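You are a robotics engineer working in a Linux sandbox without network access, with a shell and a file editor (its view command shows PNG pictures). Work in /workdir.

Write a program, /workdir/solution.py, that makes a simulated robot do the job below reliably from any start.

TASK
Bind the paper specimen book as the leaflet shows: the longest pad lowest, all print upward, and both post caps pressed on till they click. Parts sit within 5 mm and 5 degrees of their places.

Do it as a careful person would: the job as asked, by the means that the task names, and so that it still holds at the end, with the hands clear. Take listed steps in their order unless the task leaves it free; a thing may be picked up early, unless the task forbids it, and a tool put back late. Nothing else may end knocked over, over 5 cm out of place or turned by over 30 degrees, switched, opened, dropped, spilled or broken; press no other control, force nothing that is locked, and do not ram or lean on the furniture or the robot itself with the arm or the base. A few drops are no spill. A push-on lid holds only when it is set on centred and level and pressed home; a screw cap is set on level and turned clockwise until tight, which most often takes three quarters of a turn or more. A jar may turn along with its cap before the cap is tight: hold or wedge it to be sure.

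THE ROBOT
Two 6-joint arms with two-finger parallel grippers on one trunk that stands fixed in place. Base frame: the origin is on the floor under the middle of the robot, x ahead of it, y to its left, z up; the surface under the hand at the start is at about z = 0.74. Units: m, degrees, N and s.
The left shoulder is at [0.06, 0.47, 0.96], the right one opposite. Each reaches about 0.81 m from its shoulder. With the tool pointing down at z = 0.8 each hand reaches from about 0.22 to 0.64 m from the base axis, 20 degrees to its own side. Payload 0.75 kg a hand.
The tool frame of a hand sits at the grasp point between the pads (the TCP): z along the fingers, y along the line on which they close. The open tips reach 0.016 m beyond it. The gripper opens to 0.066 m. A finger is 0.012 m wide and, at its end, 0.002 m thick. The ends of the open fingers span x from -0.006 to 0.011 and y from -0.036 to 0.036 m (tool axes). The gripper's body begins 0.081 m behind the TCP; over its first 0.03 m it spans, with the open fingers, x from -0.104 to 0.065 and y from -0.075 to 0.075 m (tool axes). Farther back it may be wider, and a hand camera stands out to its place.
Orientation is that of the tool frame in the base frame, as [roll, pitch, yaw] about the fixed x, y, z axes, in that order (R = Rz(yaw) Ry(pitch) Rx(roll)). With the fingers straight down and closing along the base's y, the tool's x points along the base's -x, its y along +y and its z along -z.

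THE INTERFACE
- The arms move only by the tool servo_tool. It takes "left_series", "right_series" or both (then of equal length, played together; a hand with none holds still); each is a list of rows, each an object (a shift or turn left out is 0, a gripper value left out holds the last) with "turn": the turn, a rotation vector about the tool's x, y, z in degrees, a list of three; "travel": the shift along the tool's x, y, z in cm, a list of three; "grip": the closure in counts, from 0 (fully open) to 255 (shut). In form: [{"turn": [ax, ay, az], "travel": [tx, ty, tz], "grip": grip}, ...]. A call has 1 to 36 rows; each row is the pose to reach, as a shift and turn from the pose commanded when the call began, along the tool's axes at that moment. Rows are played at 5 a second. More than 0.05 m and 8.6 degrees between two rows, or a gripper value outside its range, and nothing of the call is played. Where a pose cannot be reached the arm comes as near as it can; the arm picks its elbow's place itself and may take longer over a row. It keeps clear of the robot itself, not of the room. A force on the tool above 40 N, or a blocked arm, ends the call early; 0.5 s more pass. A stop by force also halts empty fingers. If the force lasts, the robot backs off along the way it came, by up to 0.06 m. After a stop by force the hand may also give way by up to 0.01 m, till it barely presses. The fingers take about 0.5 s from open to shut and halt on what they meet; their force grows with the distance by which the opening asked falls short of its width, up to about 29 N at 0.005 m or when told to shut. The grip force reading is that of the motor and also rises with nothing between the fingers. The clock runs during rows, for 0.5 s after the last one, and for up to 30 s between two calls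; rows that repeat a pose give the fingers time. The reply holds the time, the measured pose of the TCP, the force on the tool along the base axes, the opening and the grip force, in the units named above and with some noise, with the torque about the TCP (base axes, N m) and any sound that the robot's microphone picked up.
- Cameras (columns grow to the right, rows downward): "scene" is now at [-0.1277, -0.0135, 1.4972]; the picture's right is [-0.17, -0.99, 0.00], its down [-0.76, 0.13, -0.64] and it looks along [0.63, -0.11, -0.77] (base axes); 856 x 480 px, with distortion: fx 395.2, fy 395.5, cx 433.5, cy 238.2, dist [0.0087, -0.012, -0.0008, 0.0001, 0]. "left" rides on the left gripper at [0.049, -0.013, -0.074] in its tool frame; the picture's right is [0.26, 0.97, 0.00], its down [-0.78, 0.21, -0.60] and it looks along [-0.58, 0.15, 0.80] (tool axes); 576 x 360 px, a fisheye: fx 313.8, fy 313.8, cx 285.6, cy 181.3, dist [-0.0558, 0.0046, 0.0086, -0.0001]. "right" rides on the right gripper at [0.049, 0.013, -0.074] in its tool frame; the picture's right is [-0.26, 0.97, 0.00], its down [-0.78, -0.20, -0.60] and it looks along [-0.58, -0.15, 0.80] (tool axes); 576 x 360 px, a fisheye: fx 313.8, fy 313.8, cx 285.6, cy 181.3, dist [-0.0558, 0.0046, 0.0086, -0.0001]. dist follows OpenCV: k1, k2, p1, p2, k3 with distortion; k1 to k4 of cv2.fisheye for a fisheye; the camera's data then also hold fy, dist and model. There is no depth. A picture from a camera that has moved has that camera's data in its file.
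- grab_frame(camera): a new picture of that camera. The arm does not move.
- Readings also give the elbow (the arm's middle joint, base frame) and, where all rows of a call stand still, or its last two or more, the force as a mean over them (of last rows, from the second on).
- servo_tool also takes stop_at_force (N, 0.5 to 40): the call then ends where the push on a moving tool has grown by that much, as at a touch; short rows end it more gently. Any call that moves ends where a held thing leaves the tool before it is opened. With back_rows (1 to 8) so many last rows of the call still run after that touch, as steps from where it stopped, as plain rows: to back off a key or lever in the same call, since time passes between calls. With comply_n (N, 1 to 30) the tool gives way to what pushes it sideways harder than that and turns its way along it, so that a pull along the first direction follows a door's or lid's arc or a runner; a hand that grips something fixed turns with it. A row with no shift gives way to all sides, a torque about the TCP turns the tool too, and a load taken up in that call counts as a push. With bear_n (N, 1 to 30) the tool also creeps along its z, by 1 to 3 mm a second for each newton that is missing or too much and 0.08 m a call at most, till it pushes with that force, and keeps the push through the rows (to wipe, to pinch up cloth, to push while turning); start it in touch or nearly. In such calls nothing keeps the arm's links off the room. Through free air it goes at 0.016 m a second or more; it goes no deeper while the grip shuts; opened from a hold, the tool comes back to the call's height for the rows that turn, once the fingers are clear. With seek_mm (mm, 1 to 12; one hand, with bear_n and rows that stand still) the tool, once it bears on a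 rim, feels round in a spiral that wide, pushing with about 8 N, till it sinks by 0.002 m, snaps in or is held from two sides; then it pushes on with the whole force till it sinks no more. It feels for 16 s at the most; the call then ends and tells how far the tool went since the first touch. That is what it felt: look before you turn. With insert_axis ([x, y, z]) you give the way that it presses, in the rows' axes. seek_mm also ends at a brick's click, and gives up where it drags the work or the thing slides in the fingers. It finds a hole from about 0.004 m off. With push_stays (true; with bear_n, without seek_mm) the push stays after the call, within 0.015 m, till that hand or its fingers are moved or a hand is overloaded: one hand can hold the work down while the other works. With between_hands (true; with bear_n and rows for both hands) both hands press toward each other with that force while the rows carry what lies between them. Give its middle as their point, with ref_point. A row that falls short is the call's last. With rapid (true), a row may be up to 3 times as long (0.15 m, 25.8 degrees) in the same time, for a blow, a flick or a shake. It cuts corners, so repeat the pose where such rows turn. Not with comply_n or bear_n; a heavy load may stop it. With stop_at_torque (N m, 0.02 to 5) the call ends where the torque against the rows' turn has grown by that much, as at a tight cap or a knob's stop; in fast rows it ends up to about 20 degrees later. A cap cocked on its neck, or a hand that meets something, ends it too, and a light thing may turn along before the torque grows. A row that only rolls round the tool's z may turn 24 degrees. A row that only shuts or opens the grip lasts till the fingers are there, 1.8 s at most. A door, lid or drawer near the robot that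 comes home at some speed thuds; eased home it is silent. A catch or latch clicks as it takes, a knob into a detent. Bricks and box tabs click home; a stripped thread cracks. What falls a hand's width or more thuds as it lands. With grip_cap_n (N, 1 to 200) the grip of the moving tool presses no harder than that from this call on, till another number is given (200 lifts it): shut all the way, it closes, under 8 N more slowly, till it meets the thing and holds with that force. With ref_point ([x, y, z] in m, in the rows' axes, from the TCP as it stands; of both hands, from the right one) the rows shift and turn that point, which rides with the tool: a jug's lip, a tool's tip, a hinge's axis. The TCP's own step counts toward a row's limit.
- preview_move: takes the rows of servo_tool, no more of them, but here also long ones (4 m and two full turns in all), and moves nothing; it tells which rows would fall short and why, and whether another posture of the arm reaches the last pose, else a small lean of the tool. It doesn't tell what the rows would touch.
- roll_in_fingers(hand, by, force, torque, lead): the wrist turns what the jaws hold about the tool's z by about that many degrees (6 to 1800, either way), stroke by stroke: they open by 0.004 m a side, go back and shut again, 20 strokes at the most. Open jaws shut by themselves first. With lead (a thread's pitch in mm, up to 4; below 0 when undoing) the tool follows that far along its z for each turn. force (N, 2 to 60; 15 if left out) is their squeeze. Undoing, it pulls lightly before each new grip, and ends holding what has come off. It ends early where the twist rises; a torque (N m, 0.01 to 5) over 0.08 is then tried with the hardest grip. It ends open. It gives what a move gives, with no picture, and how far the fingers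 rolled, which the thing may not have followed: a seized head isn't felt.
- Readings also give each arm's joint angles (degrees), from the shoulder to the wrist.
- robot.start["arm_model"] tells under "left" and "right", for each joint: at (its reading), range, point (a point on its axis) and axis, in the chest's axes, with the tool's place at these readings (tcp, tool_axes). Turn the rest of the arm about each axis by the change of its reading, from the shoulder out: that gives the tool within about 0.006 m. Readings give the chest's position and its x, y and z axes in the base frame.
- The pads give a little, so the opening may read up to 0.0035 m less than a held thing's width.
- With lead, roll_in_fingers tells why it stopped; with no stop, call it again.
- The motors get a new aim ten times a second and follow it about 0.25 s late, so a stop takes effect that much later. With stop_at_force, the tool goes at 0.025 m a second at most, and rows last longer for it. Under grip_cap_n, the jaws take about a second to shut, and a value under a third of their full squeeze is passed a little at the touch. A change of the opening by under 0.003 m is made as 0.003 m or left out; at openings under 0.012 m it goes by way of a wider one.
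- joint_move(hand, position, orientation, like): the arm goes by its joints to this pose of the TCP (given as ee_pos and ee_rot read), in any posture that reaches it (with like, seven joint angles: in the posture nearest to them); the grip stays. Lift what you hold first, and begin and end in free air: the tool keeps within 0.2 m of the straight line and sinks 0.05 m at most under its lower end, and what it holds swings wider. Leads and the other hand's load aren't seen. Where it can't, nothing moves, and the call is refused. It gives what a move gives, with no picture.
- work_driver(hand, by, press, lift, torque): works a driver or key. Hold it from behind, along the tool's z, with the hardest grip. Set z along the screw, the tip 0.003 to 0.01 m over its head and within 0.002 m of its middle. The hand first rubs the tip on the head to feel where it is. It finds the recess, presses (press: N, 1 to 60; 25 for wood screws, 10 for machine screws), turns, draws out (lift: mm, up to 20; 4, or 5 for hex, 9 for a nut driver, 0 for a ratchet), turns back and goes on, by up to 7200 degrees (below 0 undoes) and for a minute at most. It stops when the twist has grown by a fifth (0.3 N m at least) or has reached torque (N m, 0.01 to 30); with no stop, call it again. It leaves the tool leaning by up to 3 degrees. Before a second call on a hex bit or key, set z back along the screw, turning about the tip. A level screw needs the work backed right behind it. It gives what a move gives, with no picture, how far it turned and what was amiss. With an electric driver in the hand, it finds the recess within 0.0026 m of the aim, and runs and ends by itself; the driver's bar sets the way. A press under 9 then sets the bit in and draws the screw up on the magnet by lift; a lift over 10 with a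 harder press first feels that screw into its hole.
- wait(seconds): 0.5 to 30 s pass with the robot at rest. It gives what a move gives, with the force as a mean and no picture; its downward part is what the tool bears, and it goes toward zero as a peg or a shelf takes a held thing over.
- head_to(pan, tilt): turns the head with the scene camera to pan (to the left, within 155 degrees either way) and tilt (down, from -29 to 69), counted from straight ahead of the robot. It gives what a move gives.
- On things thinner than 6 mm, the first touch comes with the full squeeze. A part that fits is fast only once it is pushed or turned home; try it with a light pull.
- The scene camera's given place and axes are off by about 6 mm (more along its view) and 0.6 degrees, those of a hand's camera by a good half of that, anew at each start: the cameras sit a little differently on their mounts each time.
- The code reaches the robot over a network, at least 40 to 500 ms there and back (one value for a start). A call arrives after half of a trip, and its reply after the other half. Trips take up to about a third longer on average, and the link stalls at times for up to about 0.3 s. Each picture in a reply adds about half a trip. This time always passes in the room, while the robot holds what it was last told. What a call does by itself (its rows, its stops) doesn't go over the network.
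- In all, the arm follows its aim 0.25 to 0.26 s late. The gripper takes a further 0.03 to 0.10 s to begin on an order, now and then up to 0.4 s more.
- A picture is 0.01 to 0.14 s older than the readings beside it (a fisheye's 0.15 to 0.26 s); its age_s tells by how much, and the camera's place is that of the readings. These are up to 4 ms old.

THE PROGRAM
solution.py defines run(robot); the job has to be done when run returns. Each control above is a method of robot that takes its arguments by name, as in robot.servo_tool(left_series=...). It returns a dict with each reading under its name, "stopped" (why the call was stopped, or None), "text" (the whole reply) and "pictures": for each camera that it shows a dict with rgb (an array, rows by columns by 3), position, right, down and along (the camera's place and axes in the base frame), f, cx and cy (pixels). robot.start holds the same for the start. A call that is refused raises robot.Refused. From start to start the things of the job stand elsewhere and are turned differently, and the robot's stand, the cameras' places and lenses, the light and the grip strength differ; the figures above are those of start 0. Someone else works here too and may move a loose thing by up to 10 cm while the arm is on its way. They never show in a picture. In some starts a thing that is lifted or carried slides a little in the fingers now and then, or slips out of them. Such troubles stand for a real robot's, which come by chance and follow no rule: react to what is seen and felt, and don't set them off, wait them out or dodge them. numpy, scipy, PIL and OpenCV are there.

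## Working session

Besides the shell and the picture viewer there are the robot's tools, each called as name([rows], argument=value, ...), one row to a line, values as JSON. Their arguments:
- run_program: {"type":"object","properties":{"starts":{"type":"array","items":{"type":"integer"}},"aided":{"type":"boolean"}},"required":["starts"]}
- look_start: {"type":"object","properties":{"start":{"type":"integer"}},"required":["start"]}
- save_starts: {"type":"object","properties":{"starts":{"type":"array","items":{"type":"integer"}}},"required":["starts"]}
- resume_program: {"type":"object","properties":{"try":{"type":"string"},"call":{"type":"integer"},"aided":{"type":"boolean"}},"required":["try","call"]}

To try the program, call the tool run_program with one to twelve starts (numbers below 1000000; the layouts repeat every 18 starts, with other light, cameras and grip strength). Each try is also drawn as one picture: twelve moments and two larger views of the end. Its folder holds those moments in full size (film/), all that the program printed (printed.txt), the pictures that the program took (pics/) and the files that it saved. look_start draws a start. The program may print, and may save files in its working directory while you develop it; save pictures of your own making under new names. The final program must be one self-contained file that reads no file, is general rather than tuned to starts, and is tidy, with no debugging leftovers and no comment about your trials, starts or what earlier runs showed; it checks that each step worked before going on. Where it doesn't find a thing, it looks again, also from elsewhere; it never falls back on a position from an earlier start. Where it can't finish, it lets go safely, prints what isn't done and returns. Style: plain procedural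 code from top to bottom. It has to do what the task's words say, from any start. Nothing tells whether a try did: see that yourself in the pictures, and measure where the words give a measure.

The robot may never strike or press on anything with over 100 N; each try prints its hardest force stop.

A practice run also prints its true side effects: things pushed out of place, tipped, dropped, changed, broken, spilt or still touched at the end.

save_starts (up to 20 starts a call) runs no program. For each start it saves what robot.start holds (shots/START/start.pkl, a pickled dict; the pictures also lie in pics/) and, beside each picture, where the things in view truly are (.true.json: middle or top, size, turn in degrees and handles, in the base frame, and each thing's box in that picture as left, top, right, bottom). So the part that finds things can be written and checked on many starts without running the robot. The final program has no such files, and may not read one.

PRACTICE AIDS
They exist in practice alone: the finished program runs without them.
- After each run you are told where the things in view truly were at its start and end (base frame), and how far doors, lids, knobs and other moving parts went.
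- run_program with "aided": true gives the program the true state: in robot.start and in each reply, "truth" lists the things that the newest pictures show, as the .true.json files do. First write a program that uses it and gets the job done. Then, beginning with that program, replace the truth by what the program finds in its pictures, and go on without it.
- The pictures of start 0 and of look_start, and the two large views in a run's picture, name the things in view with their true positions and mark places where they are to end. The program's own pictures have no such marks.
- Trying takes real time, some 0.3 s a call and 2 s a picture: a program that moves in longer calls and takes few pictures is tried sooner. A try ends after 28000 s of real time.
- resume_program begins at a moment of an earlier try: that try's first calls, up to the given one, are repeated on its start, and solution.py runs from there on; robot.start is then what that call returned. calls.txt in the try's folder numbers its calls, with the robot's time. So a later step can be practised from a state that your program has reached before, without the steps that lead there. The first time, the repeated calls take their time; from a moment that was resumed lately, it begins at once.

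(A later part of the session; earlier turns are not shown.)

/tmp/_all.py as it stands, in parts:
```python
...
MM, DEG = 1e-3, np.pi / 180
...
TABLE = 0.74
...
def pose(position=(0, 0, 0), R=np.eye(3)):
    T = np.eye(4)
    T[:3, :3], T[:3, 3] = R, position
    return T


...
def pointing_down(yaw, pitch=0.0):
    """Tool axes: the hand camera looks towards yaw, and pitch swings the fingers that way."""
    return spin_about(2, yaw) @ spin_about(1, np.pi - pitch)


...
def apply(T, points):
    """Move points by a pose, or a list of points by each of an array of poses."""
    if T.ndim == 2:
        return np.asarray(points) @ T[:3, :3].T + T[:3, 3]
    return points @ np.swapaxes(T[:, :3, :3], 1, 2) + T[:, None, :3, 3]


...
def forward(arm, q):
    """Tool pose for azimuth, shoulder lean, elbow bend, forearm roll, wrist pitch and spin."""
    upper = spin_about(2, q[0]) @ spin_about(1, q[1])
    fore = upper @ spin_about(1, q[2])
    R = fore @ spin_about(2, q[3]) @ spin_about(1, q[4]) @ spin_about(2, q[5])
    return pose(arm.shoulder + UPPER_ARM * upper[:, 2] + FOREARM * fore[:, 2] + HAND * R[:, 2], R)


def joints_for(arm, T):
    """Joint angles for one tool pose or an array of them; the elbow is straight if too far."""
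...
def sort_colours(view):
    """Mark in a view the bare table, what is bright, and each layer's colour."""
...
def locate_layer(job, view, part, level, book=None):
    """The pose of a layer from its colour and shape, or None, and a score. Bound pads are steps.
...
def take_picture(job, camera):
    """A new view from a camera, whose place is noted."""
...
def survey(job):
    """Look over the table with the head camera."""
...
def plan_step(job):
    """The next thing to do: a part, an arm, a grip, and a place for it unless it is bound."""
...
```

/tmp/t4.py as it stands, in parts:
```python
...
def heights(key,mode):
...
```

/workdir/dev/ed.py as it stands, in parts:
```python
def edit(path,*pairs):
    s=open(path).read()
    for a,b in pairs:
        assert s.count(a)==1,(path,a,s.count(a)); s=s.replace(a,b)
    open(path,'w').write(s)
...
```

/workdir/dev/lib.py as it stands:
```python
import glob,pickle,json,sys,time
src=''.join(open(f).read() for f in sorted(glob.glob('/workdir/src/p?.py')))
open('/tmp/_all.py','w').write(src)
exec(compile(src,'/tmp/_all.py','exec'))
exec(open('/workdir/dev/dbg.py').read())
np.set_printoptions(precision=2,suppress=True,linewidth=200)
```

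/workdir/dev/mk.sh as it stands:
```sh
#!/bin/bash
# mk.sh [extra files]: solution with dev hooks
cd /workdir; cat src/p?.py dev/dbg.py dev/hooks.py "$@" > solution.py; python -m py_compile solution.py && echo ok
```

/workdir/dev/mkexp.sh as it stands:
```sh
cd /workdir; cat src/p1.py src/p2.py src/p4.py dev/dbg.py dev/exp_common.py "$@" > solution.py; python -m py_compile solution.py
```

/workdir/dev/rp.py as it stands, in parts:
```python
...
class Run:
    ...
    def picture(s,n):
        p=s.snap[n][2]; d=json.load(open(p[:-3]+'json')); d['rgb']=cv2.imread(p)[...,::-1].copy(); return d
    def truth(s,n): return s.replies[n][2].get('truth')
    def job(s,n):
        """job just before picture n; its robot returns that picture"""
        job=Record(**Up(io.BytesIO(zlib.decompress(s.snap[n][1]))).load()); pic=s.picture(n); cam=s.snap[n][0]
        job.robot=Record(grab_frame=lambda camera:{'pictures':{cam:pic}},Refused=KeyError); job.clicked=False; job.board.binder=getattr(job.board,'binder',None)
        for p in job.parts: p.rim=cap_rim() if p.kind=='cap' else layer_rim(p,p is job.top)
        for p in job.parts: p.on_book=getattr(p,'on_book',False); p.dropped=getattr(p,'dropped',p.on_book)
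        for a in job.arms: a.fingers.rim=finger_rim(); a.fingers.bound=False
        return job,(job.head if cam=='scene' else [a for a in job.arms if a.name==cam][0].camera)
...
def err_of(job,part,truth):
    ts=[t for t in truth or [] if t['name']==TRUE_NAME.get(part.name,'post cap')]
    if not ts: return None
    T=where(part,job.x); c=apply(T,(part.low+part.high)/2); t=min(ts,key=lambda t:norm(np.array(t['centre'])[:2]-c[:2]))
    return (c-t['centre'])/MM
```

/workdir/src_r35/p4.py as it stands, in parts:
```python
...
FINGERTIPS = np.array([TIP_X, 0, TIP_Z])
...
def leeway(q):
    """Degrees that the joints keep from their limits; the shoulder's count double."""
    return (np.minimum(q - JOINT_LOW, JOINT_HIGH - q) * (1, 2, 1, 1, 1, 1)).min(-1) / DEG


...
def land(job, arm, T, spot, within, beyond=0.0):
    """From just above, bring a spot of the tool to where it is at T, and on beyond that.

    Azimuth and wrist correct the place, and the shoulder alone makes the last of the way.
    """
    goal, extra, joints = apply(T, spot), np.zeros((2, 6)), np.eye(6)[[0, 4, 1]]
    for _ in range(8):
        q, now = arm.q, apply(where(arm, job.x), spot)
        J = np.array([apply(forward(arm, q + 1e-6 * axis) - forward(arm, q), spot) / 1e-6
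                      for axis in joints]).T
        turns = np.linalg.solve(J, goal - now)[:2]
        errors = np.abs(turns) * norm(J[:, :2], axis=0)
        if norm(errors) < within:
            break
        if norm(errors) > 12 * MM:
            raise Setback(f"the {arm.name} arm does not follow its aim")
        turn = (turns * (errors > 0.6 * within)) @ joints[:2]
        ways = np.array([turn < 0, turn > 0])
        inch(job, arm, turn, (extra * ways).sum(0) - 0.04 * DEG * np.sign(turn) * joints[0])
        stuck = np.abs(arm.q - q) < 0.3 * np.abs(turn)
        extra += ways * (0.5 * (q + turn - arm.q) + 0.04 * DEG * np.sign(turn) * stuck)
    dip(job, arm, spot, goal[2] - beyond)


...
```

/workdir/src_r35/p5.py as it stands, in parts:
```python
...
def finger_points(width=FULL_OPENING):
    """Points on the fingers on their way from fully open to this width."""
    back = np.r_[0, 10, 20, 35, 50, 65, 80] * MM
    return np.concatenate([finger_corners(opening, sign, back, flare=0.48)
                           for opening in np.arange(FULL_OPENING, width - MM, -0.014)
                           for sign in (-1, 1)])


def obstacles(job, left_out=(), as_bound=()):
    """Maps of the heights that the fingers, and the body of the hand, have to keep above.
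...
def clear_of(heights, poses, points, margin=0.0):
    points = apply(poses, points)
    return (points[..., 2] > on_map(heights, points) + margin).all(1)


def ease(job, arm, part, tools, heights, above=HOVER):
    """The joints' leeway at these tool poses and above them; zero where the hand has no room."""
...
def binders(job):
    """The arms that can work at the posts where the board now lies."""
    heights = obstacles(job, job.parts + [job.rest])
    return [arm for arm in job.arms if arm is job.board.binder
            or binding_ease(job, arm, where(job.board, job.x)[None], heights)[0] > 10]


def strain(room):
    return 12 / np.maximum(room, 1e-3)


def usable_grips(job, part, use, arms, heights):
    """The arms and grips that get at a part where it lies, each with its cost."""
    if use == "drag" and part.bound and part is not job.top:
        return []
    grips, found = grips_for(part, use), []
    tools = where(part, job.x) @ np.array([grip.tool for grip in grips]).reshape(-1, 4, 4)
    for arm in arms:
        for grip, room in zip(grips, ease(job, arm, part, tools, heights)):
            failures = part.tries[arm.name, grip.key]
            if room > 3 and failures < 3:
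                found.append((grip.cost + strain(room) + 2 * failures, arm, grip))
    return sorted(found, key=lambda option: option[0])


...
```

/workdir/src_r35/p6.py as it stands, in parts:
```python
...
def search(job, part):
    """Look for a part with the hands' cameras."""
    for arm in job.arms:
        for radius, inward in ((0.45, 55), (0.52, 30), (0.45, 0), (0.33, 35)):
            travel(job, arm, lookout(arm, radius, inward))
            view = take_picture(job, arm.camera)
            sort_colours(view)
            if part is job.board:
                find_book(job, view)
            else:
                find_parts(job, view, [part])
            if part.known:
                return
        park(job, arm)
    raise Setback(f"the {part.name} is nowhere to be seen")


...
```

View /tmp/m.png

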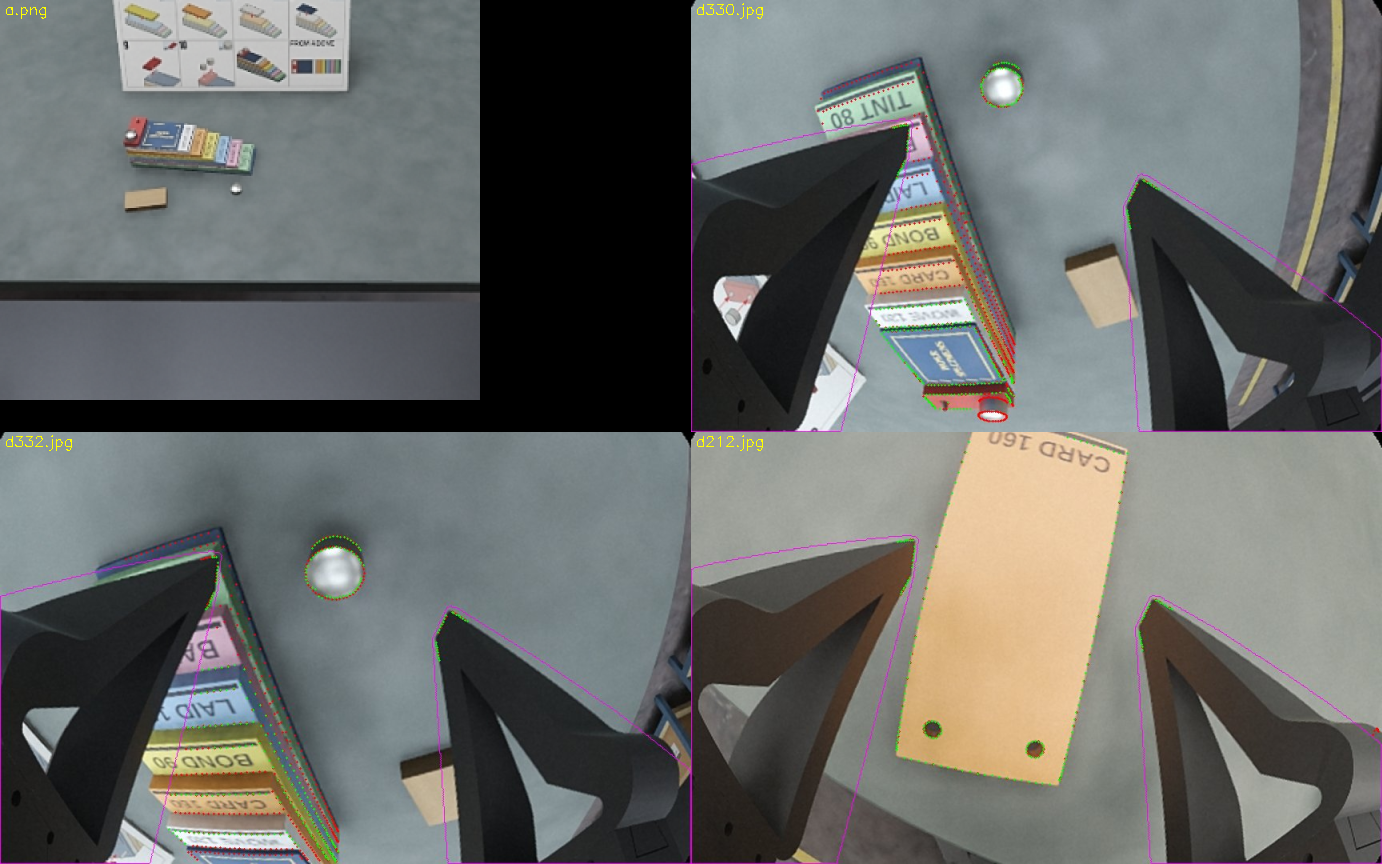

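```bash
cd /workdir && export OMP_NUM_THREADS=1 OPENBLAS_NUM_THREADS=1 && cat > /tmp/e.py <<'EOF'
exec(open('/workdir/dev/ed.py').read())
edit('src/p4.py',('turns = np.linalg.solve(J, goal - now)[:2]','turns = np.linalg.lstsq(J, goal - now, rcond=0.08)[0][:2]'))
edit('src/p5.py',('''    """The arms and grips that get at a part where it lies, each with its cost."""
''','''    """The arms and grips that get at a part where it lies, each with its cost."""
'''),('''    for arm in arms:
        for grip, room in zip(grips, ease(job, arm, part, tools, heights)):
            failures = part.tries[arm.name, grip.key]
            if room > 3 and failures < 3:
                found.append((grip.cost + strain(room) + 2 * failures, arm, grip))
''','''    cramped = ~clear_of(cv2.dilate(heights.fingers, np.ones((7, 7))), tools, finger_points())
    for arm in arms:
        for grip, room, tight in zip(grips, ease(job, arm, part, tools, heights), cramped):
            failures = part.tries[arm.name, grip.key]
            if room > 3 and failures < 3:
                found.append((grip.cost + strain(room) + 2 * failures + 0.7 * tight, arm, grip))
'''))
edit('src/p6.py',('''    """Look for a part with the hands' cameras."""
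    for arm in job.arms:
        for radius, inward in ((0.45, 55), (0.52, 30), (0.45, 0), (0.33, 35)):
''','''    """Look for a part with the hands' cameras, in changing order, for a view may mislead."""
    for arm in job.rng.permutation(job.arms):
        for radius, inward in job.rng.permutation([(0.45, 55), (0.52, 30), (0.45, 0), (0.33, 35)]):
'''))
EOF
python /tmp/e.py; cat > /tmp/a.py <<'EOF'
exec(open('/workdir/dev/rp.py').read())
r=Run('35:155'); job,cam=r.job(324); survey(job)
cap=job.parts[-1]
for c,a,g in usable_grips(job,cap,'bind',binders(job),obstacles(job,[cap])): print(round(c,2),a.name,g.key)
print(job.rng.permutation(job.arms)[0].name)
r=Run('35:160'); job,cam=r.job(212); arm=job.arms[0]
def sv(q):
    J=np.array([apply(forward(arm,q+1e-6*a)-forward(arm,q),FINGERTIPS)/1e-6 for a in np.eye(6)[[0,4,1]]]).T
    s=np.linalg.svd(J)[1]; return s, s[2]/s[0]
print(sv(np.array([-24.5,25,135.9,-95.6,29.7,-34])*DEG))
for rad in (.3,.4,.5,.58,.7):
    for p in (-35,0,35,47):
        q=joints_for(arm,pose((.06+rad,.47,.76),pointing_down(0,p*DEG)))
        if leeway(q)>0: print(rad,p,*sv(q))
EOF
python /tmp/a.py; grep -n "search" -A8 runs/034_start144/log.txt | cut -c1-170
```

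```text
0.46 left ('bind', 0, 210, 0)
0.47 left ('bind', 0, 30, 0)
0.47 left ('bind', 0, 0, 0)
0.5 left ('bind', 0, 180, 0)
1.16 left ('bind', 0, 60, 0)
1.17 left ('bind', 0, 240, 0)
1.18 left ('bind', 0, 330, 0)
2.09 left ('bind', 0, 150, 0)
right
(array([0.37, 0.36, 0.01]), np.float64(0.030033495247395008))
0.3 -35 [0.36 0.29 0.22] 0.6076787020248736
0.3 0 [0.39 0.3  0.17] 0.4238086234817
0.4 -35 [0.44 0.39 0.21] 0.4835014125577736
0.4 0 [0.46 0.4  0.19] 0.40266204467054745
0.5 0 [0.55 0.5  0.2 ] 0.36071578648565955
0.58 0 [0.62 0.58 0.2 ] 0.32711839030050455
0.58 35 [0.65 0.59 0.12] 0.1885659480193522
0.7 35 [0.76 0.71 0.13] 0.17619386547737512
0.7 47 [0.76 0.71 0.1 ] 0.12607360379527793
201:[220  464.9]  search orange pad
202-[224  475.3]  plan_step
203-[224  475.3]    PLAN orange pad left ('carry', 0.05, 180, 0) (0.305,0.032,0.7400,75)
204-[224  475.3]  take left orange pad ('carry', 0.05, 180, 0)
205-[224  475.3]    reach_for left orange pad ('carry', 0.05, 180, 0)
206-[228  485.2]      look finge:9/./././. *orang:9/9/./9/. yello:././9/./. green:././9/./. pink:././9/./.  err[1.2 1.3 0. ] yaw-1 ttilt0
207-[230  487.3]      look finge:9/./././. *orang:9/9/./9/.  err[1.4 1.3 0. ] yaw-1 ttilt0
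208-[231  490.1]    land left (0.384,0.121,0.7575,13) [0.01 0.   0.02] 0.0015 0.0
209-[232  491.9]      landed [-0.1  1.1 -0.2] rot [ 0.6 -0.2  0.4] F [-4.7, 4.6, -1.3]
```

```bash
cd /workdir && sed -n 183,201p runs/034_start144/log.txt | cut -c1-190; python - <<'EOF'
exec(open('/workdir/dev/rp.py').read())
r=Run('34:144')
cv2.imwrite('/tmp/a.png',cv2.resize(r.picture(220)['rgb'][150:360,250:600,::-1],None,fx=3,fy=3,interpolation=cv2.INTER_CUBIC))
job,cam=r.job(220); view=take_picture(job,cam); sort_colours(view); p=job.parts[5]
print(locate_layer(job,view,p,TABLE)[1],[t for t in r.truth(220) if 'orange' in t['name']])
EOF
```

```text
[206  432.6]    set_opening left 0.066
[207  434.4]      opening 0.0655 0.1
[209  442.6]  survey
[210  442.6]    found back[-1.   1.3  0.6] yaw-0 orang[0.5 3.2 0. ] yaw-1 white[-0.3 -0.4 -0.1] yaw1 front[-0.8 -1.1  1.2] yaw-1 spine[-1.1 -0.4 -0.8] yaw-180 first[-7.   1.2  0. ] yaw5 seco
[210  442.6]  plan_step
[210  442.6]    PLAN orange pad right ('bind', 0.006, 0, 0) None
[210  442.6]  take right orange pad ('bind', 0.006, 0, 0)
[210  442.6]    reach_for right orange pad ('bind', 0.006, 0, 0)
[213  451.5]      look finge:9/./././. *orang:9/9/9/9/. front:9/9/9/9/. spine:9/9/9/./.  err[-1.1  1.9 -0. ] yaw0 ttilt0
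[215  453.6]      match_anew () orange pad
[215  453.6]      look finge:9/./././. *orang:-- *orang:-- *orang:-- *orang:-- *orang:-- *orang:-- *orang:-- *orang:--  err[-50.1 -82.1  -0. ] yaw-11 ttilt0
[215  453.6]      SETBACK the orange pad is not where it was
[215  453.6]  recover left
[215  453.6]  recover right
[215  453.6]    set_opening right 0.066
[216  455.9]      opening 0.066 0.1
[219  464.9]  survey
[220  464.9]    found back[-0.8  1.2  0.6] yaw-0 orang:? white[-0.1 -0.4 -0.1] yaw1 front[ 0.   0.5 -1. ] yaw-1 spine[-0.5 -0.5 -0.8] yaw180 first[-6.9  1.2  0. ] yaw5 secon[-7.   1.8  0. ] 
[220  464.9]  search orange pad
1.2869737 [{'name': 'orange paper pad', 'centre': [0.387, 0.121, 0.744], 'size': [0.124, 0.056, 0.008], 'yaw': 14.0, 'tilt': 0, 'foot_top_z': [0.74, 0.748]}, {'name': 'orange tier card', 'centre': [0.426, 0.855, 0.793], 'size': [0.156, 0.004, 0.093], 'yaw': -90.0, 'tilt': 0, 'foot_top_z': [0.746, 0.839]}]
```

View /tmp/a.png

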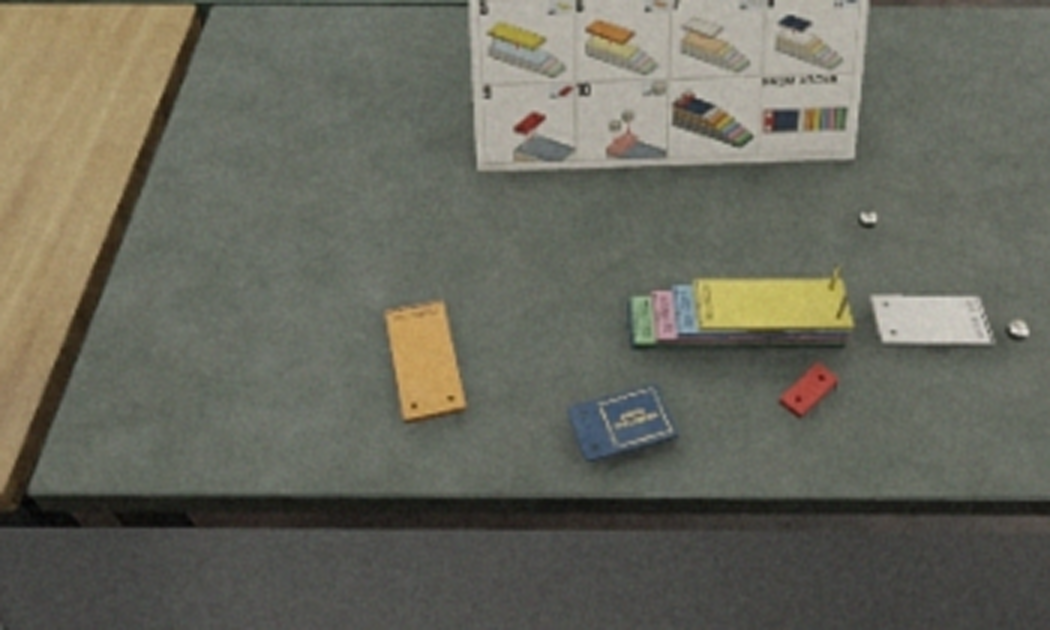

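```bash
cd /workdir && cat dev/drops.py | head -30; for d in runs/02[2-68-9]_* runs/03[2-5]_*; do [ -f $d/log.txt ] && awk -v d=$(basename $d) '/ take /{p=$0; sub(/.*take (left|right) /,"",p); sub(/ \(.*/,"",p)} /^\[[^]]*\]  (thread|put_down|fit_cap)/{s=$0; sub(/^\[[^]]*\] +/,"",s); sub(/ .*/,"",s)} /SETBACK.*left the tool/{print d,p,s}' $d/log.txt; done | awk '{print $2,$3,$4}' | sort | uniq -c; ls -d runs/02[2-68-9]_* runs/03[2-5]_* | wc -l; for d in runs/02[2-68-9]_* runs/03[2-5]_*; do grep -h " take " $d/log.txt 2>/dev/null| sed -E "s/.*take (left|right) ([a-z]+ [a-z]+) \('([a-z]+)'.*/\2 \3/"; done | sort | uniq -c
```

```text
exec(open('/workdir/dev/rp.py').read())
import re
for d in sorted(sum([glob.glob(f'/workdir/runs/{int(k):03d}_*') for k in sys.argv[1:]],[])):
    R={n:(name,k,r) for n,name,k,r in pickle.load(open(d+'/replies.pkl','rb'))}; ls=open(d+'/log.txt').read().split('\n')
    for n,(name,k,r) in R.items():
        if r.get('stopped') and 'left the tool' in r['stopped']:
            side='left' if 'left_series' in k else 'right'; ctx=[l for l in ls if re.match(r'\[ *\d+ .* take ',l) and int(l[1:4])<n][-1]; n0=int(ctx[1:4])
            part=' '.join(ctx.split('take ')[1].split()[1:3]); g=[m for m in range(n0,n) if R[m][0]=='servo_tool' and R[m][1][side+'_series'][0]['grip']==255][0]
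            nxt=[m for m in range(n,n+20) if m in R and R[m][0]=='grab_frame'][0]
            t=[t for t in R[nxt][2]['truth'] if t['name']==TRUE_NAME.get(part,'post cap')]
            print(d[-10:],n,part,'calls since grip',n-g,'dt %.1f'%(r['clock']-R[g][2]['clock']),r['stopped'][11:17],'of',len(k[side+'_series']),'from',np.round(R[g][2][side+'_ee_pos'],3),'at',np.round(r[side+'_ee_pos'],3),'->',[(x['centre'],x['tilt']) for x in t],r.get('heard'),'F',R[g][2][side+'_finger_force'])
      5 blue pad thread
      1 front cover put_down
      2 green pad 
      1 green pad put_down
      3 green pad thread
      2 orange pad put_down
      2 orange pad thread
      2 pink pad put_down
      3 pink pad thread
      2 spine bar thread
      1 white pad thread
      3 yellow pad thread
84
     21 back board carry
     75 blue pad bind
     69 blue pad carry
     56 first cap bind
     35 first cap carry
     75 front cover bind
     15 front cover carry
     79 green pad bind
     41 green pad carry
     62 orange pad bind
     50 orange pad carry
     85 pink pad bind
     33 pink pad carry
     59 second cap bind
     29 second cap carry
     61 spine bar bind
     41 spine bar carry
     61 white pad bind
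     39 white pad carry
     66 yellow pad bind
     24 yellow pad carry
```

```bash
cd /workdir && awk 'length>100' src/p?.py; export OMP_NUM_THREADS=1 OPENBLAS_NUM_THREADS=1; cat > /tmp/a.py <<'EOF'
exec(open('/workdir/dev/rp.py').read())
r=Run('35:154'); job,cam=r.job(271); survey(job); cover=job.parts[7]
print(cover.known,cover.on_book,err_of(job,cover,r.truth(271)))
p=plan_step(job); print(p[0].name,p[1].name,p[2].key)
EOF
python /tmp/a.py; dev/mk.sh
```

```text
True False [-0.71  2.33 -5.5 ]
front cover left ('bind', 0.004, 0, 0)
ok
```

run_program(starts=[167,168,169,170,171,172,173,174,175,176,177,154], aided=true)

```text
start 167: the program ran to its end; ended at 1010 s after 423 calls; force stops 0; side effects: none; picture: runs/036_start167/film.png
truly, at the start (base frame, m): back board middle [0.535, -0.193, 0.775], turned 102.0 degrees; green paper pad middle [0.338, -0.432, 0.744], turned -116.0 degrees; pink paper pad middle [0.399, 0.039, 0.744], turned -93.0 degrees; blue paper pad middle [0.551, -0.537, 0.744], turned -71.0 degrees; yellow paper pad middle [0.524, 0.064, 0.744], turned 157.0 degrees; orange paper pad middle [0.272, 0.001, 0.744], turned -35.0 degrees; white paper pad middle [0.431, -0.181, 0.744], turned -92.0 degrees; front cover middle [0.256, -0.206, 0.753], turned -97.0 degrees; spine bar middle [0.341, -0.274, 0.744], turned 104.0 degrees; post cap middle [0.318, -0.227, 0.746], turned -111.0 degrees; post cap middle [0.328, -0.164, 0.746], turned -18.0 degrees; specimen book leaflet middle [0.714, -0.157, 0.873], turned -90.0 degrees
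truly, at the end (base frame, m): back board middle [0.52, -0.198, 0.775], turned 100.0 degrees; green paper pad middle [0.521, -0.2, 0.748], turned 100.0 degrees; pink paper pad middle [0.521, -0.209, 0.756], turned 100.0 degrees; blue paper pad middle [0.523, -0.219, 0.764], turned 100.0 degrees; yellow paper pad middle [0.525, -0.228, 0.772], turned 101.0 degrees; orange paper pad middle [0.527, -0.237, 0.78], turned 100.0 degrees; white paper pad middle [0.529, -0.247, 0.788], turned 100.0 degrees; front cover middle [0.531, -0.256, 0.793], turned 99.0 degrees; spine bar middle [0.536, -0.286, 0.799], turned 99.0 degrees; post cap middle [0.552, -0.284, 0.81], turned -15.0 degrees; post cap middle [0.519, -0.29, 0.81], turned 27.0 degrees; yellow tier card middle [0.328, 0.805, 0.781], turned -90.0 degrees; orange tier card middle [0.376, 0.805, 0.793], turned -90.0 degrees; red tier card middle [0.424, 0.805, 0.804], turned -90.0 degrees; header card middle [0.472, 0.805, 0.818], turned -90.0 degrees; grooved card holder middle [0.4, 0.805, 0.753], turned -90.0 degrees
Setback: the back board is not where it was
The book is bound.

start 168: the program ran to its end; ended at 859 s after 356 calls; force stops 0; side effects: none; picture: runs/036_start168/film.png
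truly, at the start (base frame, m): back board middle [0.401, 0.119, 0.775], turned -78.0 degrees; green paper pad middle [0.294, -0.052, 0.744], turned -87.0 degrees; pink paper pad middle [0.387, 0.387, 0.744], turned -88.0 degrees; blue paper pad middle [0.47, -0.139, 0.744], turned -87.0 degrees; yellow paper pad middle [0.477, 0.323, 0.744], turned -90.0 degrees; orange paper pad middle [0.27, 0.51, 0.744], turned -79.0 degrees; white paper pad middle [0.39, -0.075, 0.744], turned -87.0 degrees; front cover middle [0.279, 0.205, 0.753], turned -86.0 degrees; spine bar middle [0.301, 0.364, 0.744], turned 133.0 degrees; post cap middle [0.297, -0.229, 0.746], turned 82.0 degrees; post cap middle [0.488, 0.121, 0.746], turned -108.0 degrees
truly, at the end (base frame, m): back board middle [0.385, 0.184, 0.775], turned -77.0 degrees; green paper pad middle [0.384, 0.186, 0.748], turned -77.0 degrees; pink paper pad middle [0.382, 0.195, 0.756], turned -77.0 degrees; blue paper pad middle [0.38, 0.205, 0.764], turned -77.0 degrees; yellow paper pad middle [0.378, 0.214, 0.772], turned -76.0 degrees; orange paper pad middle [0.376, 0.223, 0.78], turned -76.0 degrees; white paper pad middle [0.374, 0.233, 0.788], turned -76.0 degrees; front cover middle [0.372, 0.242, 0.793], turned -76.0 degrees; spine bar middle [0.364, 0.272, 0.799], turned 104.0 degrees; post cap middle [0.38, 0.276, 0.81], turned 17.0 degrees; post cap middle [0.347, 0.268, 0.81], turned -3.0 degrees
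Setback: the back board is not where it was
The book is bound.

start 169: the program ran to its end; ended at 764 s after 380 calls; force stops 0; side effects: none; picture: runs/036_start169/film.png
truly, at the start (base frame, m): back board middle [0.488, 0.106, 0.775], turned -86.0 degrees; green paper pad middle [0.336, -0.174, 0.744], turned -89.0 degrees; pink paper pad middle [0.485, 0.328, 0.744], turned 82.0 degrees; blue paper pad middle [0.43, -0.256, 0.744], turned -90.0 degrees; yellow paper pad middle [0.597, 0.258, 0.744], turned -83.0 degrees; orange paper pad middle [0.335, 0.361, 0.744], turned -50.0 degrees; white paper pad middle [0.46, -0.075, 0.744], turned -23.0 degrees; front cover middle [0.326, 0.143, 0.753], turned -113.0 degrees; spine bar middle [0.331, -0.011, 0.744], turned -110.0 degrees; post cap middle [0.575, 0.125, 0.746], turned 91.0 degrees; post cap middle [0.425, 0.132, 0.746], turned -29.0 degrees; specimen book leaflet middle [0.76, 0.0, 0.873], turned -90.0 degrees
truly, at the end (base frame, m): back board middle [0.478, 0.112, 0.775], turned -84.0 degrees; green paper pad middle [0.478, 0.114, 0.748], turned -84.0 degrees; pink paper pad middle [0.477, 0.124, 0.756], turned -84.0 degrees; blue paper pad middle [0.476, 0.133, 0.764], turned -84.0 degrees; yellow paper pad middle [0.474, 0.142, 0.772], turned -84.0 degrees; orange paper pad middle [0.474, 0.152, 0.78], turned -84.0 degrees; white paper pad middle [0.472, 0.162, 0.788], turned -84.0 degrees; front cover middle [0.471, 0.171, 0.793], turned -84.0 degrees; spine bar middle [0.468, 0.202, 0.799], turned 96.0 degrees; post cap middle [0.485, 0.204, 0.81], turned 102.0 degrees; post cap middle [0.451, 0.2, 0.81], turned 65.0 degrees
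The book is bound.

start 170: the program ran to its end; ended at 913 s after 394 calls; force stops 0; side effects: none; picture: runs/036_start170/film.png
truly, at the start (base frame, m): back board middle [0.465, -0.196, 0.775], turned 94.0 degrees; green paper pad middle [0.279, -0.462, 0.744], turned 95.0 degrees; pink paper pad middle [0.325, 0.004, 0.744], turned -170.0 degrees; blue paper pad middle [0.537, -0.464, 0.744], turned 71.0 degrees; yellow paper pad middle [0.525, 0.118, 0.744], turned 165.0 degrees; orange paper pad middle [0.339, 0.162, 0.744], turned 77.0 degrees; white paper pad middle [0.415, -0.456, 0.744], turned -94.0 degrees; front cover middle [0.337, -0.243, 0.753], turned -93.0 degrees; spine bar middle [0.25, -0.211, 0.744], turned -77.0 degrees; post cap middle [0.293, -0.147, 0.746], turned 103.0 degrees; post cap middle [0.449, -0.333, 0.746], turned -159.0 degrees; specimen book leaflet middle [0.722, -0.249, 0.873], turned -93.0 degrees
truly, at the end (base frame, m): back board middle [0.457, -0.207, 0.775], turned 92.0 degrees; green paper pad middle [0.457, -0.209, 0.748], turned 92.0 degrees; pink paper pad middle [0.457, -0.219, 0.756], turned 92.0 degrees; blue paper pad middle [0.458, -0.228, 0.764], turned 91.0 degrees; yellow paper pad middle [0.458, -0.238, 0.772], turned 91.0 degrees; orange paper pad middle [0.459, -0.247, 0.78], turned 91.0 degrees; white paper pad middle [0.459, -0.257, 0.788], turned 91.0 degrees; front cover middle [0.459, -0.266, 0.793], turned 91.0 degrees; spine bar middle [0.46, -0.297, 0.799], turned -89.0 degrees; post cap middle [0.477, -0.296, 0.81], turned 132.0 degrees; post cap middle [0.443, -0.297, 0.81], turned -60.0 degrees; orange tier card middle [0.376, 0.805, 0.793], turned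 -90.0 degrees; yellow tier card middle [0.328, 0.805, 0.781], turned -90.0 degrees; red tier card middle [0.424, 0.805, 0.804], turned -90.0 degrees; header card middle [0.472, 0.805, 0.818], turned -90.0 degrees; grooved card holder middle [0.4, 0.805, 0.753], turned -90.0 degrees
The book is bound.

start 171: the program ran to its end; ended at 869 s after 413 calls; force stops 0; side effects: none; picture: runs/036_start171/film.png
truly, at the start (base frame, m): back board middle [0.5, 0.173, 0.775], turned -140.0 degrees; green paper pad middle [0.386, -0.031, 0.744], turned 7.0 degrees; pink paper pad middle [0.418, 0.437, 0.744], turned 91.0 degrees; blue paper pad middle [0.561, -0.172, 0.744], turned 14.0 degrees; yellow paper pad middle [0.538, 0.441, 0.744], turned -48.0 degrees; orange paper pad middle [0.312, 0.411, 0.744], turned -81.0 degrees; white paper pad middle [0.332, 0.068, 0.744], turned -2.0 degrees; front cover middle [0.33, 0.21, 0.753], turned -123.0 degrees; spine bar middle [0.334, -0.129, 0.744], turned 173.0 degrees; post cap middle [0.421, -0.196, 0.746], turned 160.0 degrees; post cap middle [0.53, 0.035, 0.746], turned -173.0 degrees; specimen book leaflet middle [0.721, 0.127, 0.873], turned -89.0 degrees
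truly, at the end (base frame, m): back board middle [0.49, 0.176, 0.775], turned -136.0 degrees; green paper pad middle [0.491, 0.177, 0.748], turned -136.0 degrees; pink paper pad middle [0.498, 0.184, 0.756], turned -135.0 degrees; blue paper pad middle [0.506, 0.19, 0.764], turned -135.0 degrees; yellow paper pad middle [0.513, 0.196, 0.772], turned -135.0 degrees; orange paper pad middle [0.52, 0.203, 0.78], turned -135.0 degrees; white paper pad middle [0.526, 0.21, 0.788], turned -135.0 degrees; front cover middle [0.533, 0.217, 0.793], turned -135.0 degrees; spine bar middle [0.554, 0.239, 0.799], turned -135.0 degrees; post cap middle [0.543, 0.251, 0.81], turned -40.0 degrees; post cap middle [0.567, 0.227, 0.81], turned 21.0 degrees
Setback: the yellow pad is not where it was
The book is bound.

start 172: the program ran to its end; ended at 928 s after 412 calls; force stops 0; side effects: none; picture: runs/036_start172/film.png
truly, at the start (base frame, m): back board middle [0.444, 0.148, 0.775], turned -94.0 degrees; green paper pad middle [0.33, -0.041, 0.744], turned -92.0 degrees; pink paper pad middle [0.484, 0.368, 0.744], turned -87.0 degrees; blue paper pad middle [0.549, -0.095, 0.744], turned -107.0 degrees; yellow paper pad middle [0.599, 0.32, 0.744], turned -88.0 degrees; orange paper pad middle [0.403, 0.402, 0.744], turned -85.0 degrees; white paper pad middle [0.432, -0.071, 0.744], turned -101.0 degrees; front cover middle [0.355, 0.156, 0.753], turned -96.0 degrees; spine bar middle [0.33, 0.267, 0.744], turned 170.0 degrees; post cap middle [0.57, 0.104, 0.746], turned -73.0 degrees; post cap middle [0.528, 0.069, 0.746], turned -67.0 degrees
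truly, at the end (base frame, m): back board middle [0.437, 0.153, 0.775], turned -90.0 degrees; green paper pad middle [0.438, 0.155, 0.748], turned -89.0 degrees; pink paper pad middle [0.437, 0.164, 0.756], turned -90.0 degrees; blue paper pad middle [0.437, 0.174, 0.764], turned -89.0 degrees; yellow paper pad middle [0.438, 0.184, 0.772], turned -89.0 degrees; orange paper pad middle [0.437, 0.193, 0.78], turned -89.0 degrees; white paper pad middle [0.437, 0.203, 0.788], turned -90.0 degrees; front cover middle [0.437, 0.212, 0.793], turned -90.0 degrees; spine bar middle [0.436, 0.243, 0.799], turned 90.0 degrees; post cap middle [0.419, 0.243, 0.81], turned -69.0 degrees; post cap middle [0.453, 0.243, 0.81], turned 168.0 degrees
The book is bound.

start 173: the program ran to its end; ended at 723 s after 374 calls; force stops 0; side effects: none; picture: runs/036_start173/film.png
truly, at the start (base frame, m): back board middle [0.481, 0.158, 0.775], turned -97.0 degrees; green paper pad middle [0.305, -0.169, 0.744], turned 95.0 degrees; pink paper pad middle [0.443, 0.387, 0.744], turned -103.0 degrees; blue paper pad middle [0.523, -0.081, 0.744], turned -91.0 degrees; yellow paper pad middle [0.591, 0.41, 0.744], turned -119.0 degrees; orange paper pad middle [0.342, 0.403, 0.744], turned -92.0 degrees; white paper pad middle [0.511, -0.243, 0.744], turned 76.0 degrees; front cover middle [0.387, 0.23, 0.753], turned -82.0 degrees; spine bar middle [0.342, 0.098, 0.744], turned 123.0 degrees; post cap middle [0.326, 0.241, 0.746], turned -2.0 degrees; post cap middle [0.409, 0.089, 0.746], turned 57.0 degrees
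truly, at the end (base frame, m): back board middle [0.476, 0.163, 0.775], turned -94.0 degrees; green paper pad middle [0.477, 0.165, 0.748], turned -94.0 degrees; pink paper pad middle [0.477, 0.175, 0.756], turned -94.0 degrees; blue paper pad middle [0.478, 0.184, 0.764], turned -94.0 degrees; yellow paper pad middle [0.479, 0.194, 0.772], turned -94.0 degrees; orange paper pad middle [0.479, 0.203, 0.78], turned -94.0 degrees; white paper pad middle [0.48, 0.213, 0.788], turned -94.0 degrees; front cover middle [0.48, 0.222, 0.793], turned -94.0 degrees; spine bar middle [0.483, 0.253, 0.799], turned 86.0 degrees; post cap middle [0.465, 0.254, 0.81], turned -59.0 degrees; post cap middle [0.499, 0.252, 0.81], turned 111.0 degrees
The book is bound.

start 174: the program ran to its end; ended at 682 s after 355 calls; force stops 0; side effects: none; picture: runs/036_start174/film.png
truly, at the start (base frame, m): back board middle [0.553, 0.202, 0.775], turned -83.0 degrees; green paper pad middle [0.391, -0.018, 0.744], turned -86.0 degrees; pink paper pad middle [0.433, 0.447, 0.744], turned -90.0 degrees; blue paper pad middle [0.605, -0.064, 0.744], turned -116.0 degrees; yellow paper pad middle [0.537, 0.463, 0.744], turned -68.0 degrees; orange paper pad middle [0.322, 0.518, 0.744], turned -81.0 degrees; white paper pad middle [0.48, 0.021, 0.744], turned -102.0 degrees; front cover middle [0.341, 0.367, 0.753], turned -88.0 degrees; spine bar middle [0.385, 0.287, 0.744], turned -74.0 degrees; post cap middle [0.359, 0.157, 0.746], turned 119.0 degrees; post cap middle [0.32, -0.138, 0.746], turned -158.0 degrees; cover rest middle [0.341, 0.367, 0.746], turned -88.0 degrees
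truly, at the end (base frame, m): back board middle [0.548, 0.207, 0.775], turned -82.0 degrees; green paper pad middle [0.548, 0.209, 0.748], turned -82.0 degrees; pink paper pad middle [0.547, 0.218, 0.756], turned -82.0 degrees; blue paper pad middle [0.546, 0.227, 0.764], turned -82.0 degrees; yellow paper pad middle [0.545, 0.237, 0.772], turned -82.0 degrees; orange paper pad middle [0.543, 0.246, 0.78], turned -82.0 degrees; white paper pad middle [0.542, 0.256, 0.788], turned -82.0 degrees; front cover middle [0.541, 0.265, 0.793], turned -82.0 degrees; spine bar middle [0.536, 0.296, 0.799], turned -82.0 degrees; post cap middle [0.519, 0.294, 0.81], turned 98.0 degrees; post cap middle [0.553, 0.298, 0.81], turned 60.0 degrees; cover rest middle [0.341, 0.367, 0.746], turned -88.0 degrees
The book is bound.

start 175: the program ran to its end; ended at 877 s after 435 calls; force stops 0; side effects: none; picture: runs/036_start175/film.png
truly, at the start (base frame, m): back board middle [0.492, 0.145, 0.775], turned -87.0 degrees; green paper pad middle [0.349, -0.209, 0.744], turned -91.0 degrees; pink paper pad middle [0.432, 0.37, 0.744], turned -93.0 degrees; blue paper pad middle [0.657, -0.201, 0.744], turned 171.0 degrees; yellow paper pad middle [0.546, 0.374, 0.744], turned 58.0 degrees; orange paper pad middle [0.314, 0.374, 0.744], turned -79.0 degrees; white paper pad middle [0.465, -0.063, 0.744], turned -105.0 degrees; front cover middle [0.337, 0.143, 0.753], turned -90.0 degrees; spine bar middle [0.592, 0.058, 0.744], turned -55.0 degrees; post cap middle [0.545, -0.058, 0.746], turned -13.0 degrees; post cap middle [0.311, 0.22, 0.746], turned -123.0 degrees; cover rest middle [0.337, 0.143, 0.746], turned -90.0 degrees; specimen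 book leaflet middle [0.761, 0.204, 0.873], turned -95.0 degrees
truly, at the end (base frame, m): back board middle [0.486, 0.153, 0.775], turned -84.0 degrees; green paper pad middle [0.486, 0.155, 0.748], turned -84.0 degrees; pink paper pad middle [0.485, 0.164, 0.756], turned -84.0 degrees; blue paper pad middle [0.484, 0.174, 0.764], turned -84.0 degrees; yellow paper pad middle [0.483, 0.184, 0.772], turned -84.0 degrees; orange paper pad middle [0.482, 0.193, 0.78], turned -83.0 degrees; white paper pad middle [0.481, 0.202, 0.788], turned -83.0 degrees; front cover middle [0.479, 0.211, 0.793], turned -84.0 degrees; spine bar middle [0.476, 0.243, 0.799], turned 96.0 degrees; post cap middle [0.493, 0.244, 0.81], turned 95.0 degrees; post cap middle [0.459, 0.241, 0.81], turned -154.0 degrees
Setback: the yellow pad is not where it was
The book is bound.

start 176: the program ran to its end; ended at 904 s after 412 calls; force stops 0; side effects: none; picture: runs/036_start176/film.png
truly, at the start (base frame, m): back board middle [0.463, 0.232, 0.775], turned -9.0 degrees; green paper pad middle [0.389, -0.227, 0.744], turned 37.0 degrees; pink paper pad middle [0.394, 0.401, 0.744], turned -94.0 degrees; blue paper pad middle [0.335, 0.011, 0.744], turned -166.0 degrees; yellow paper pad middle [0.512, 0.418, 0.744], turned 103.0 degrees; orange paper pad middle [0.271, 0.48, 0.744], turned -27.0 degrees; white paper pad middle [0.504, 0.094, 0.744], turned -71.0 degrees; front cover middle [0.303, 0.294, 0.753], turned -82.0 degrees; spine bar middle [0.331, 0.12, 0.744], turned 55.0 degrees; post cap middle [0.407, 0.091, 0.746], turned 50.0 degrees; post cap middle [0.449, -0.095, 0.746], turned -173.0 degrees; specimen book leaflet middle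 [0.725, 0.144, 0.873], turned -88.0 degrees
truly, at the end (base frame, m): back board middle [0.457, 0.235, 0.775], turned -10.0 degrees; green paper pad middle [0.456, 0.236, 0.748], turned -9.0 degrees; pink paper pad middle [0.446, 0.237, 0.756], turned -9.0 degrees; blue paper pad middle [0.437, 0.239, 0.764], turned -9.0 degrees; yellow paper pad middle [0.427, 0.24, 0.772], turned -9.0 degrees; orange paper pad middle [0.418, 0.242, 0.78], turned -9.0 degrees; white paper pad middle [0.409, 0.243, 0.788], turned -9.0 degrees; front cover middle [0.399, 0.245, 0.793], turned -9.0 degrees; spine bar middle [0.369, 0.25, 0.799], turned 171.0 degrees; post cap middle [0.371, 0.267, 0.81], turned -13.0 degrees; post cap middle [0.366, 0.233, 0.81], turned 128.0 degrees; cover rest middle [0.303, 0.294, 0.746], turned -82.0 degrees
The book is bound.

start 177: the program ran to its end; ended at 933 s after 419 calls; force stops 0; side effects: none; picture: runs/036_start177/film.png
truly, at the start (base frame, m): back board middle [0.439, 0.162, 0.775], turned -87.0 degrees; green paper pad middle [0.32, -0.195, 0.744], turned 113.0 degrees; pink paper pad middle [0.282, 0.132, 0.744], turned -90.0 degrees; blue paper pad middle [0.548, -0.019, 0.744], turned 107.0 degrees; yellow paper pad middle [0.514, 0.408, 0.744], turned -147.0 degrees; orange paper pad middle [0.38, 0.411, 0.744], turned -83.0 degrees; white paper pad middle [0.446, -0.069, 0.744], turned -98.0 degrees; front cover middle [0.36, 0.23, 0.753], turned -90.0 degrees; spine bar middle [0.579, 0.162, 0.744], turned -132.0 degrees; post cap middle [0.299, 0.325, 0.746], turned -46.0 degrees; post cap middle [0.38, -0.055, 0.746], turned -102.0 degrees
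truly, at the end (base frame, m): back board middle [0.431, 0.169, 0.775], turned -84.0 degrees; green paper pad middle [0.431, 0.171, 0.748], turned -83.0 degrees; pink paper pad middle [0.43, 0.18, 0.756], turned -83.0 degrees; blue paper pad middle [0.428, 0.189, 0.764], turned -83.0 degrees; yellow paper pad middle [0.428, 0.199, 0.772], turned -83.0 degrees; orange paper pad middle [0.427, 0.208, 0.78], turned -83.0 degrees; white paper pad middle [0.425, 0.217, 0.788], turned -83.0 degrees; front cover middle [0.424, 0.227, 0.793], turned -83.0 degrees; spine bar middle [0.42, 0.258, 0.799], turned 97.0 degrees; post cap middle [0.404, 0.256, 0.81], turned -108.0 degrees; post cap middle [0.437, 0.26, 0.81], turned 104.0 degrees; cover rest middle [0.36, 0.23, 0.746], turned -90.0 degrees
The book is bound.

start 154: the program ran to its end; ended at 830 s after 371 calls; force stops 0; side effects: none; picture: runs/036_start154/film.png
truly, at the start (base frame, m): back board middle [0.444, 0.148, 0.775], turned -94.0 degrees; green paper pad middle [0.33, -0.041, 0.744], turned -92.0 degrees; pink paper pad middle [0.484, 0.368, 0.744], turned -87.0 degrees; blue paper pad middle [0.549, -0.095, 0.744], turned -107.0 degrees; yellow paper pad middle [0.599, 0.32, 0.744], turned -88.0 degrees; orange paper pad middle [0.403, 0.402, 0.744], turned -85.0 degrees; white paper pad middle [0.432, -0.071, 0.744], turned -101.0 degrees; front cover middle [0.355, 0.156, 0.753], turned -96.0 degrees; spine bar middle [0.33, 0.267, 0.744], turned 170.0 degrees; post cap middle [0.57, 0.104, 0.746], turned -73.0 degrees; post cap middle [0.528, 0.069, 0.746], turned -67.0 degrees
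truly, at the end (base frame, m): back board middle [0.439, 0.15, 0.775], turned -91.0 degrees; green paper pad middle [0.439, 0.152, 0.748], turned -91.0 degrees; pink paper pad middle [0.439, 0.162, 0.756], turned -91.0 degrees; blue paper pad middle [0.44, 0.171, 0.764], turned -91.0 degrees; yellow paper pad middle [0.441, 0.181, 0.772], turned -91.0 degrees; orange paper pad middle [0.44, 0.19, 0.78], turned -91.0 degrees; white paper pad middle [0.44, 0.2, 0.788], turned -91.0 degrees; front cover middle [0.44, 0.21, 0.793], turned -91.0 degrees; spine bar middle [0.441, 0.24, 0.799], turned 89.0 degrees; post cap middle [0.458, 0.24, 0.81], turned -11.0 degrees; post cap middle [0.424, 0.241, 0.81], turned 16.0 degrees
The book is bound.
```

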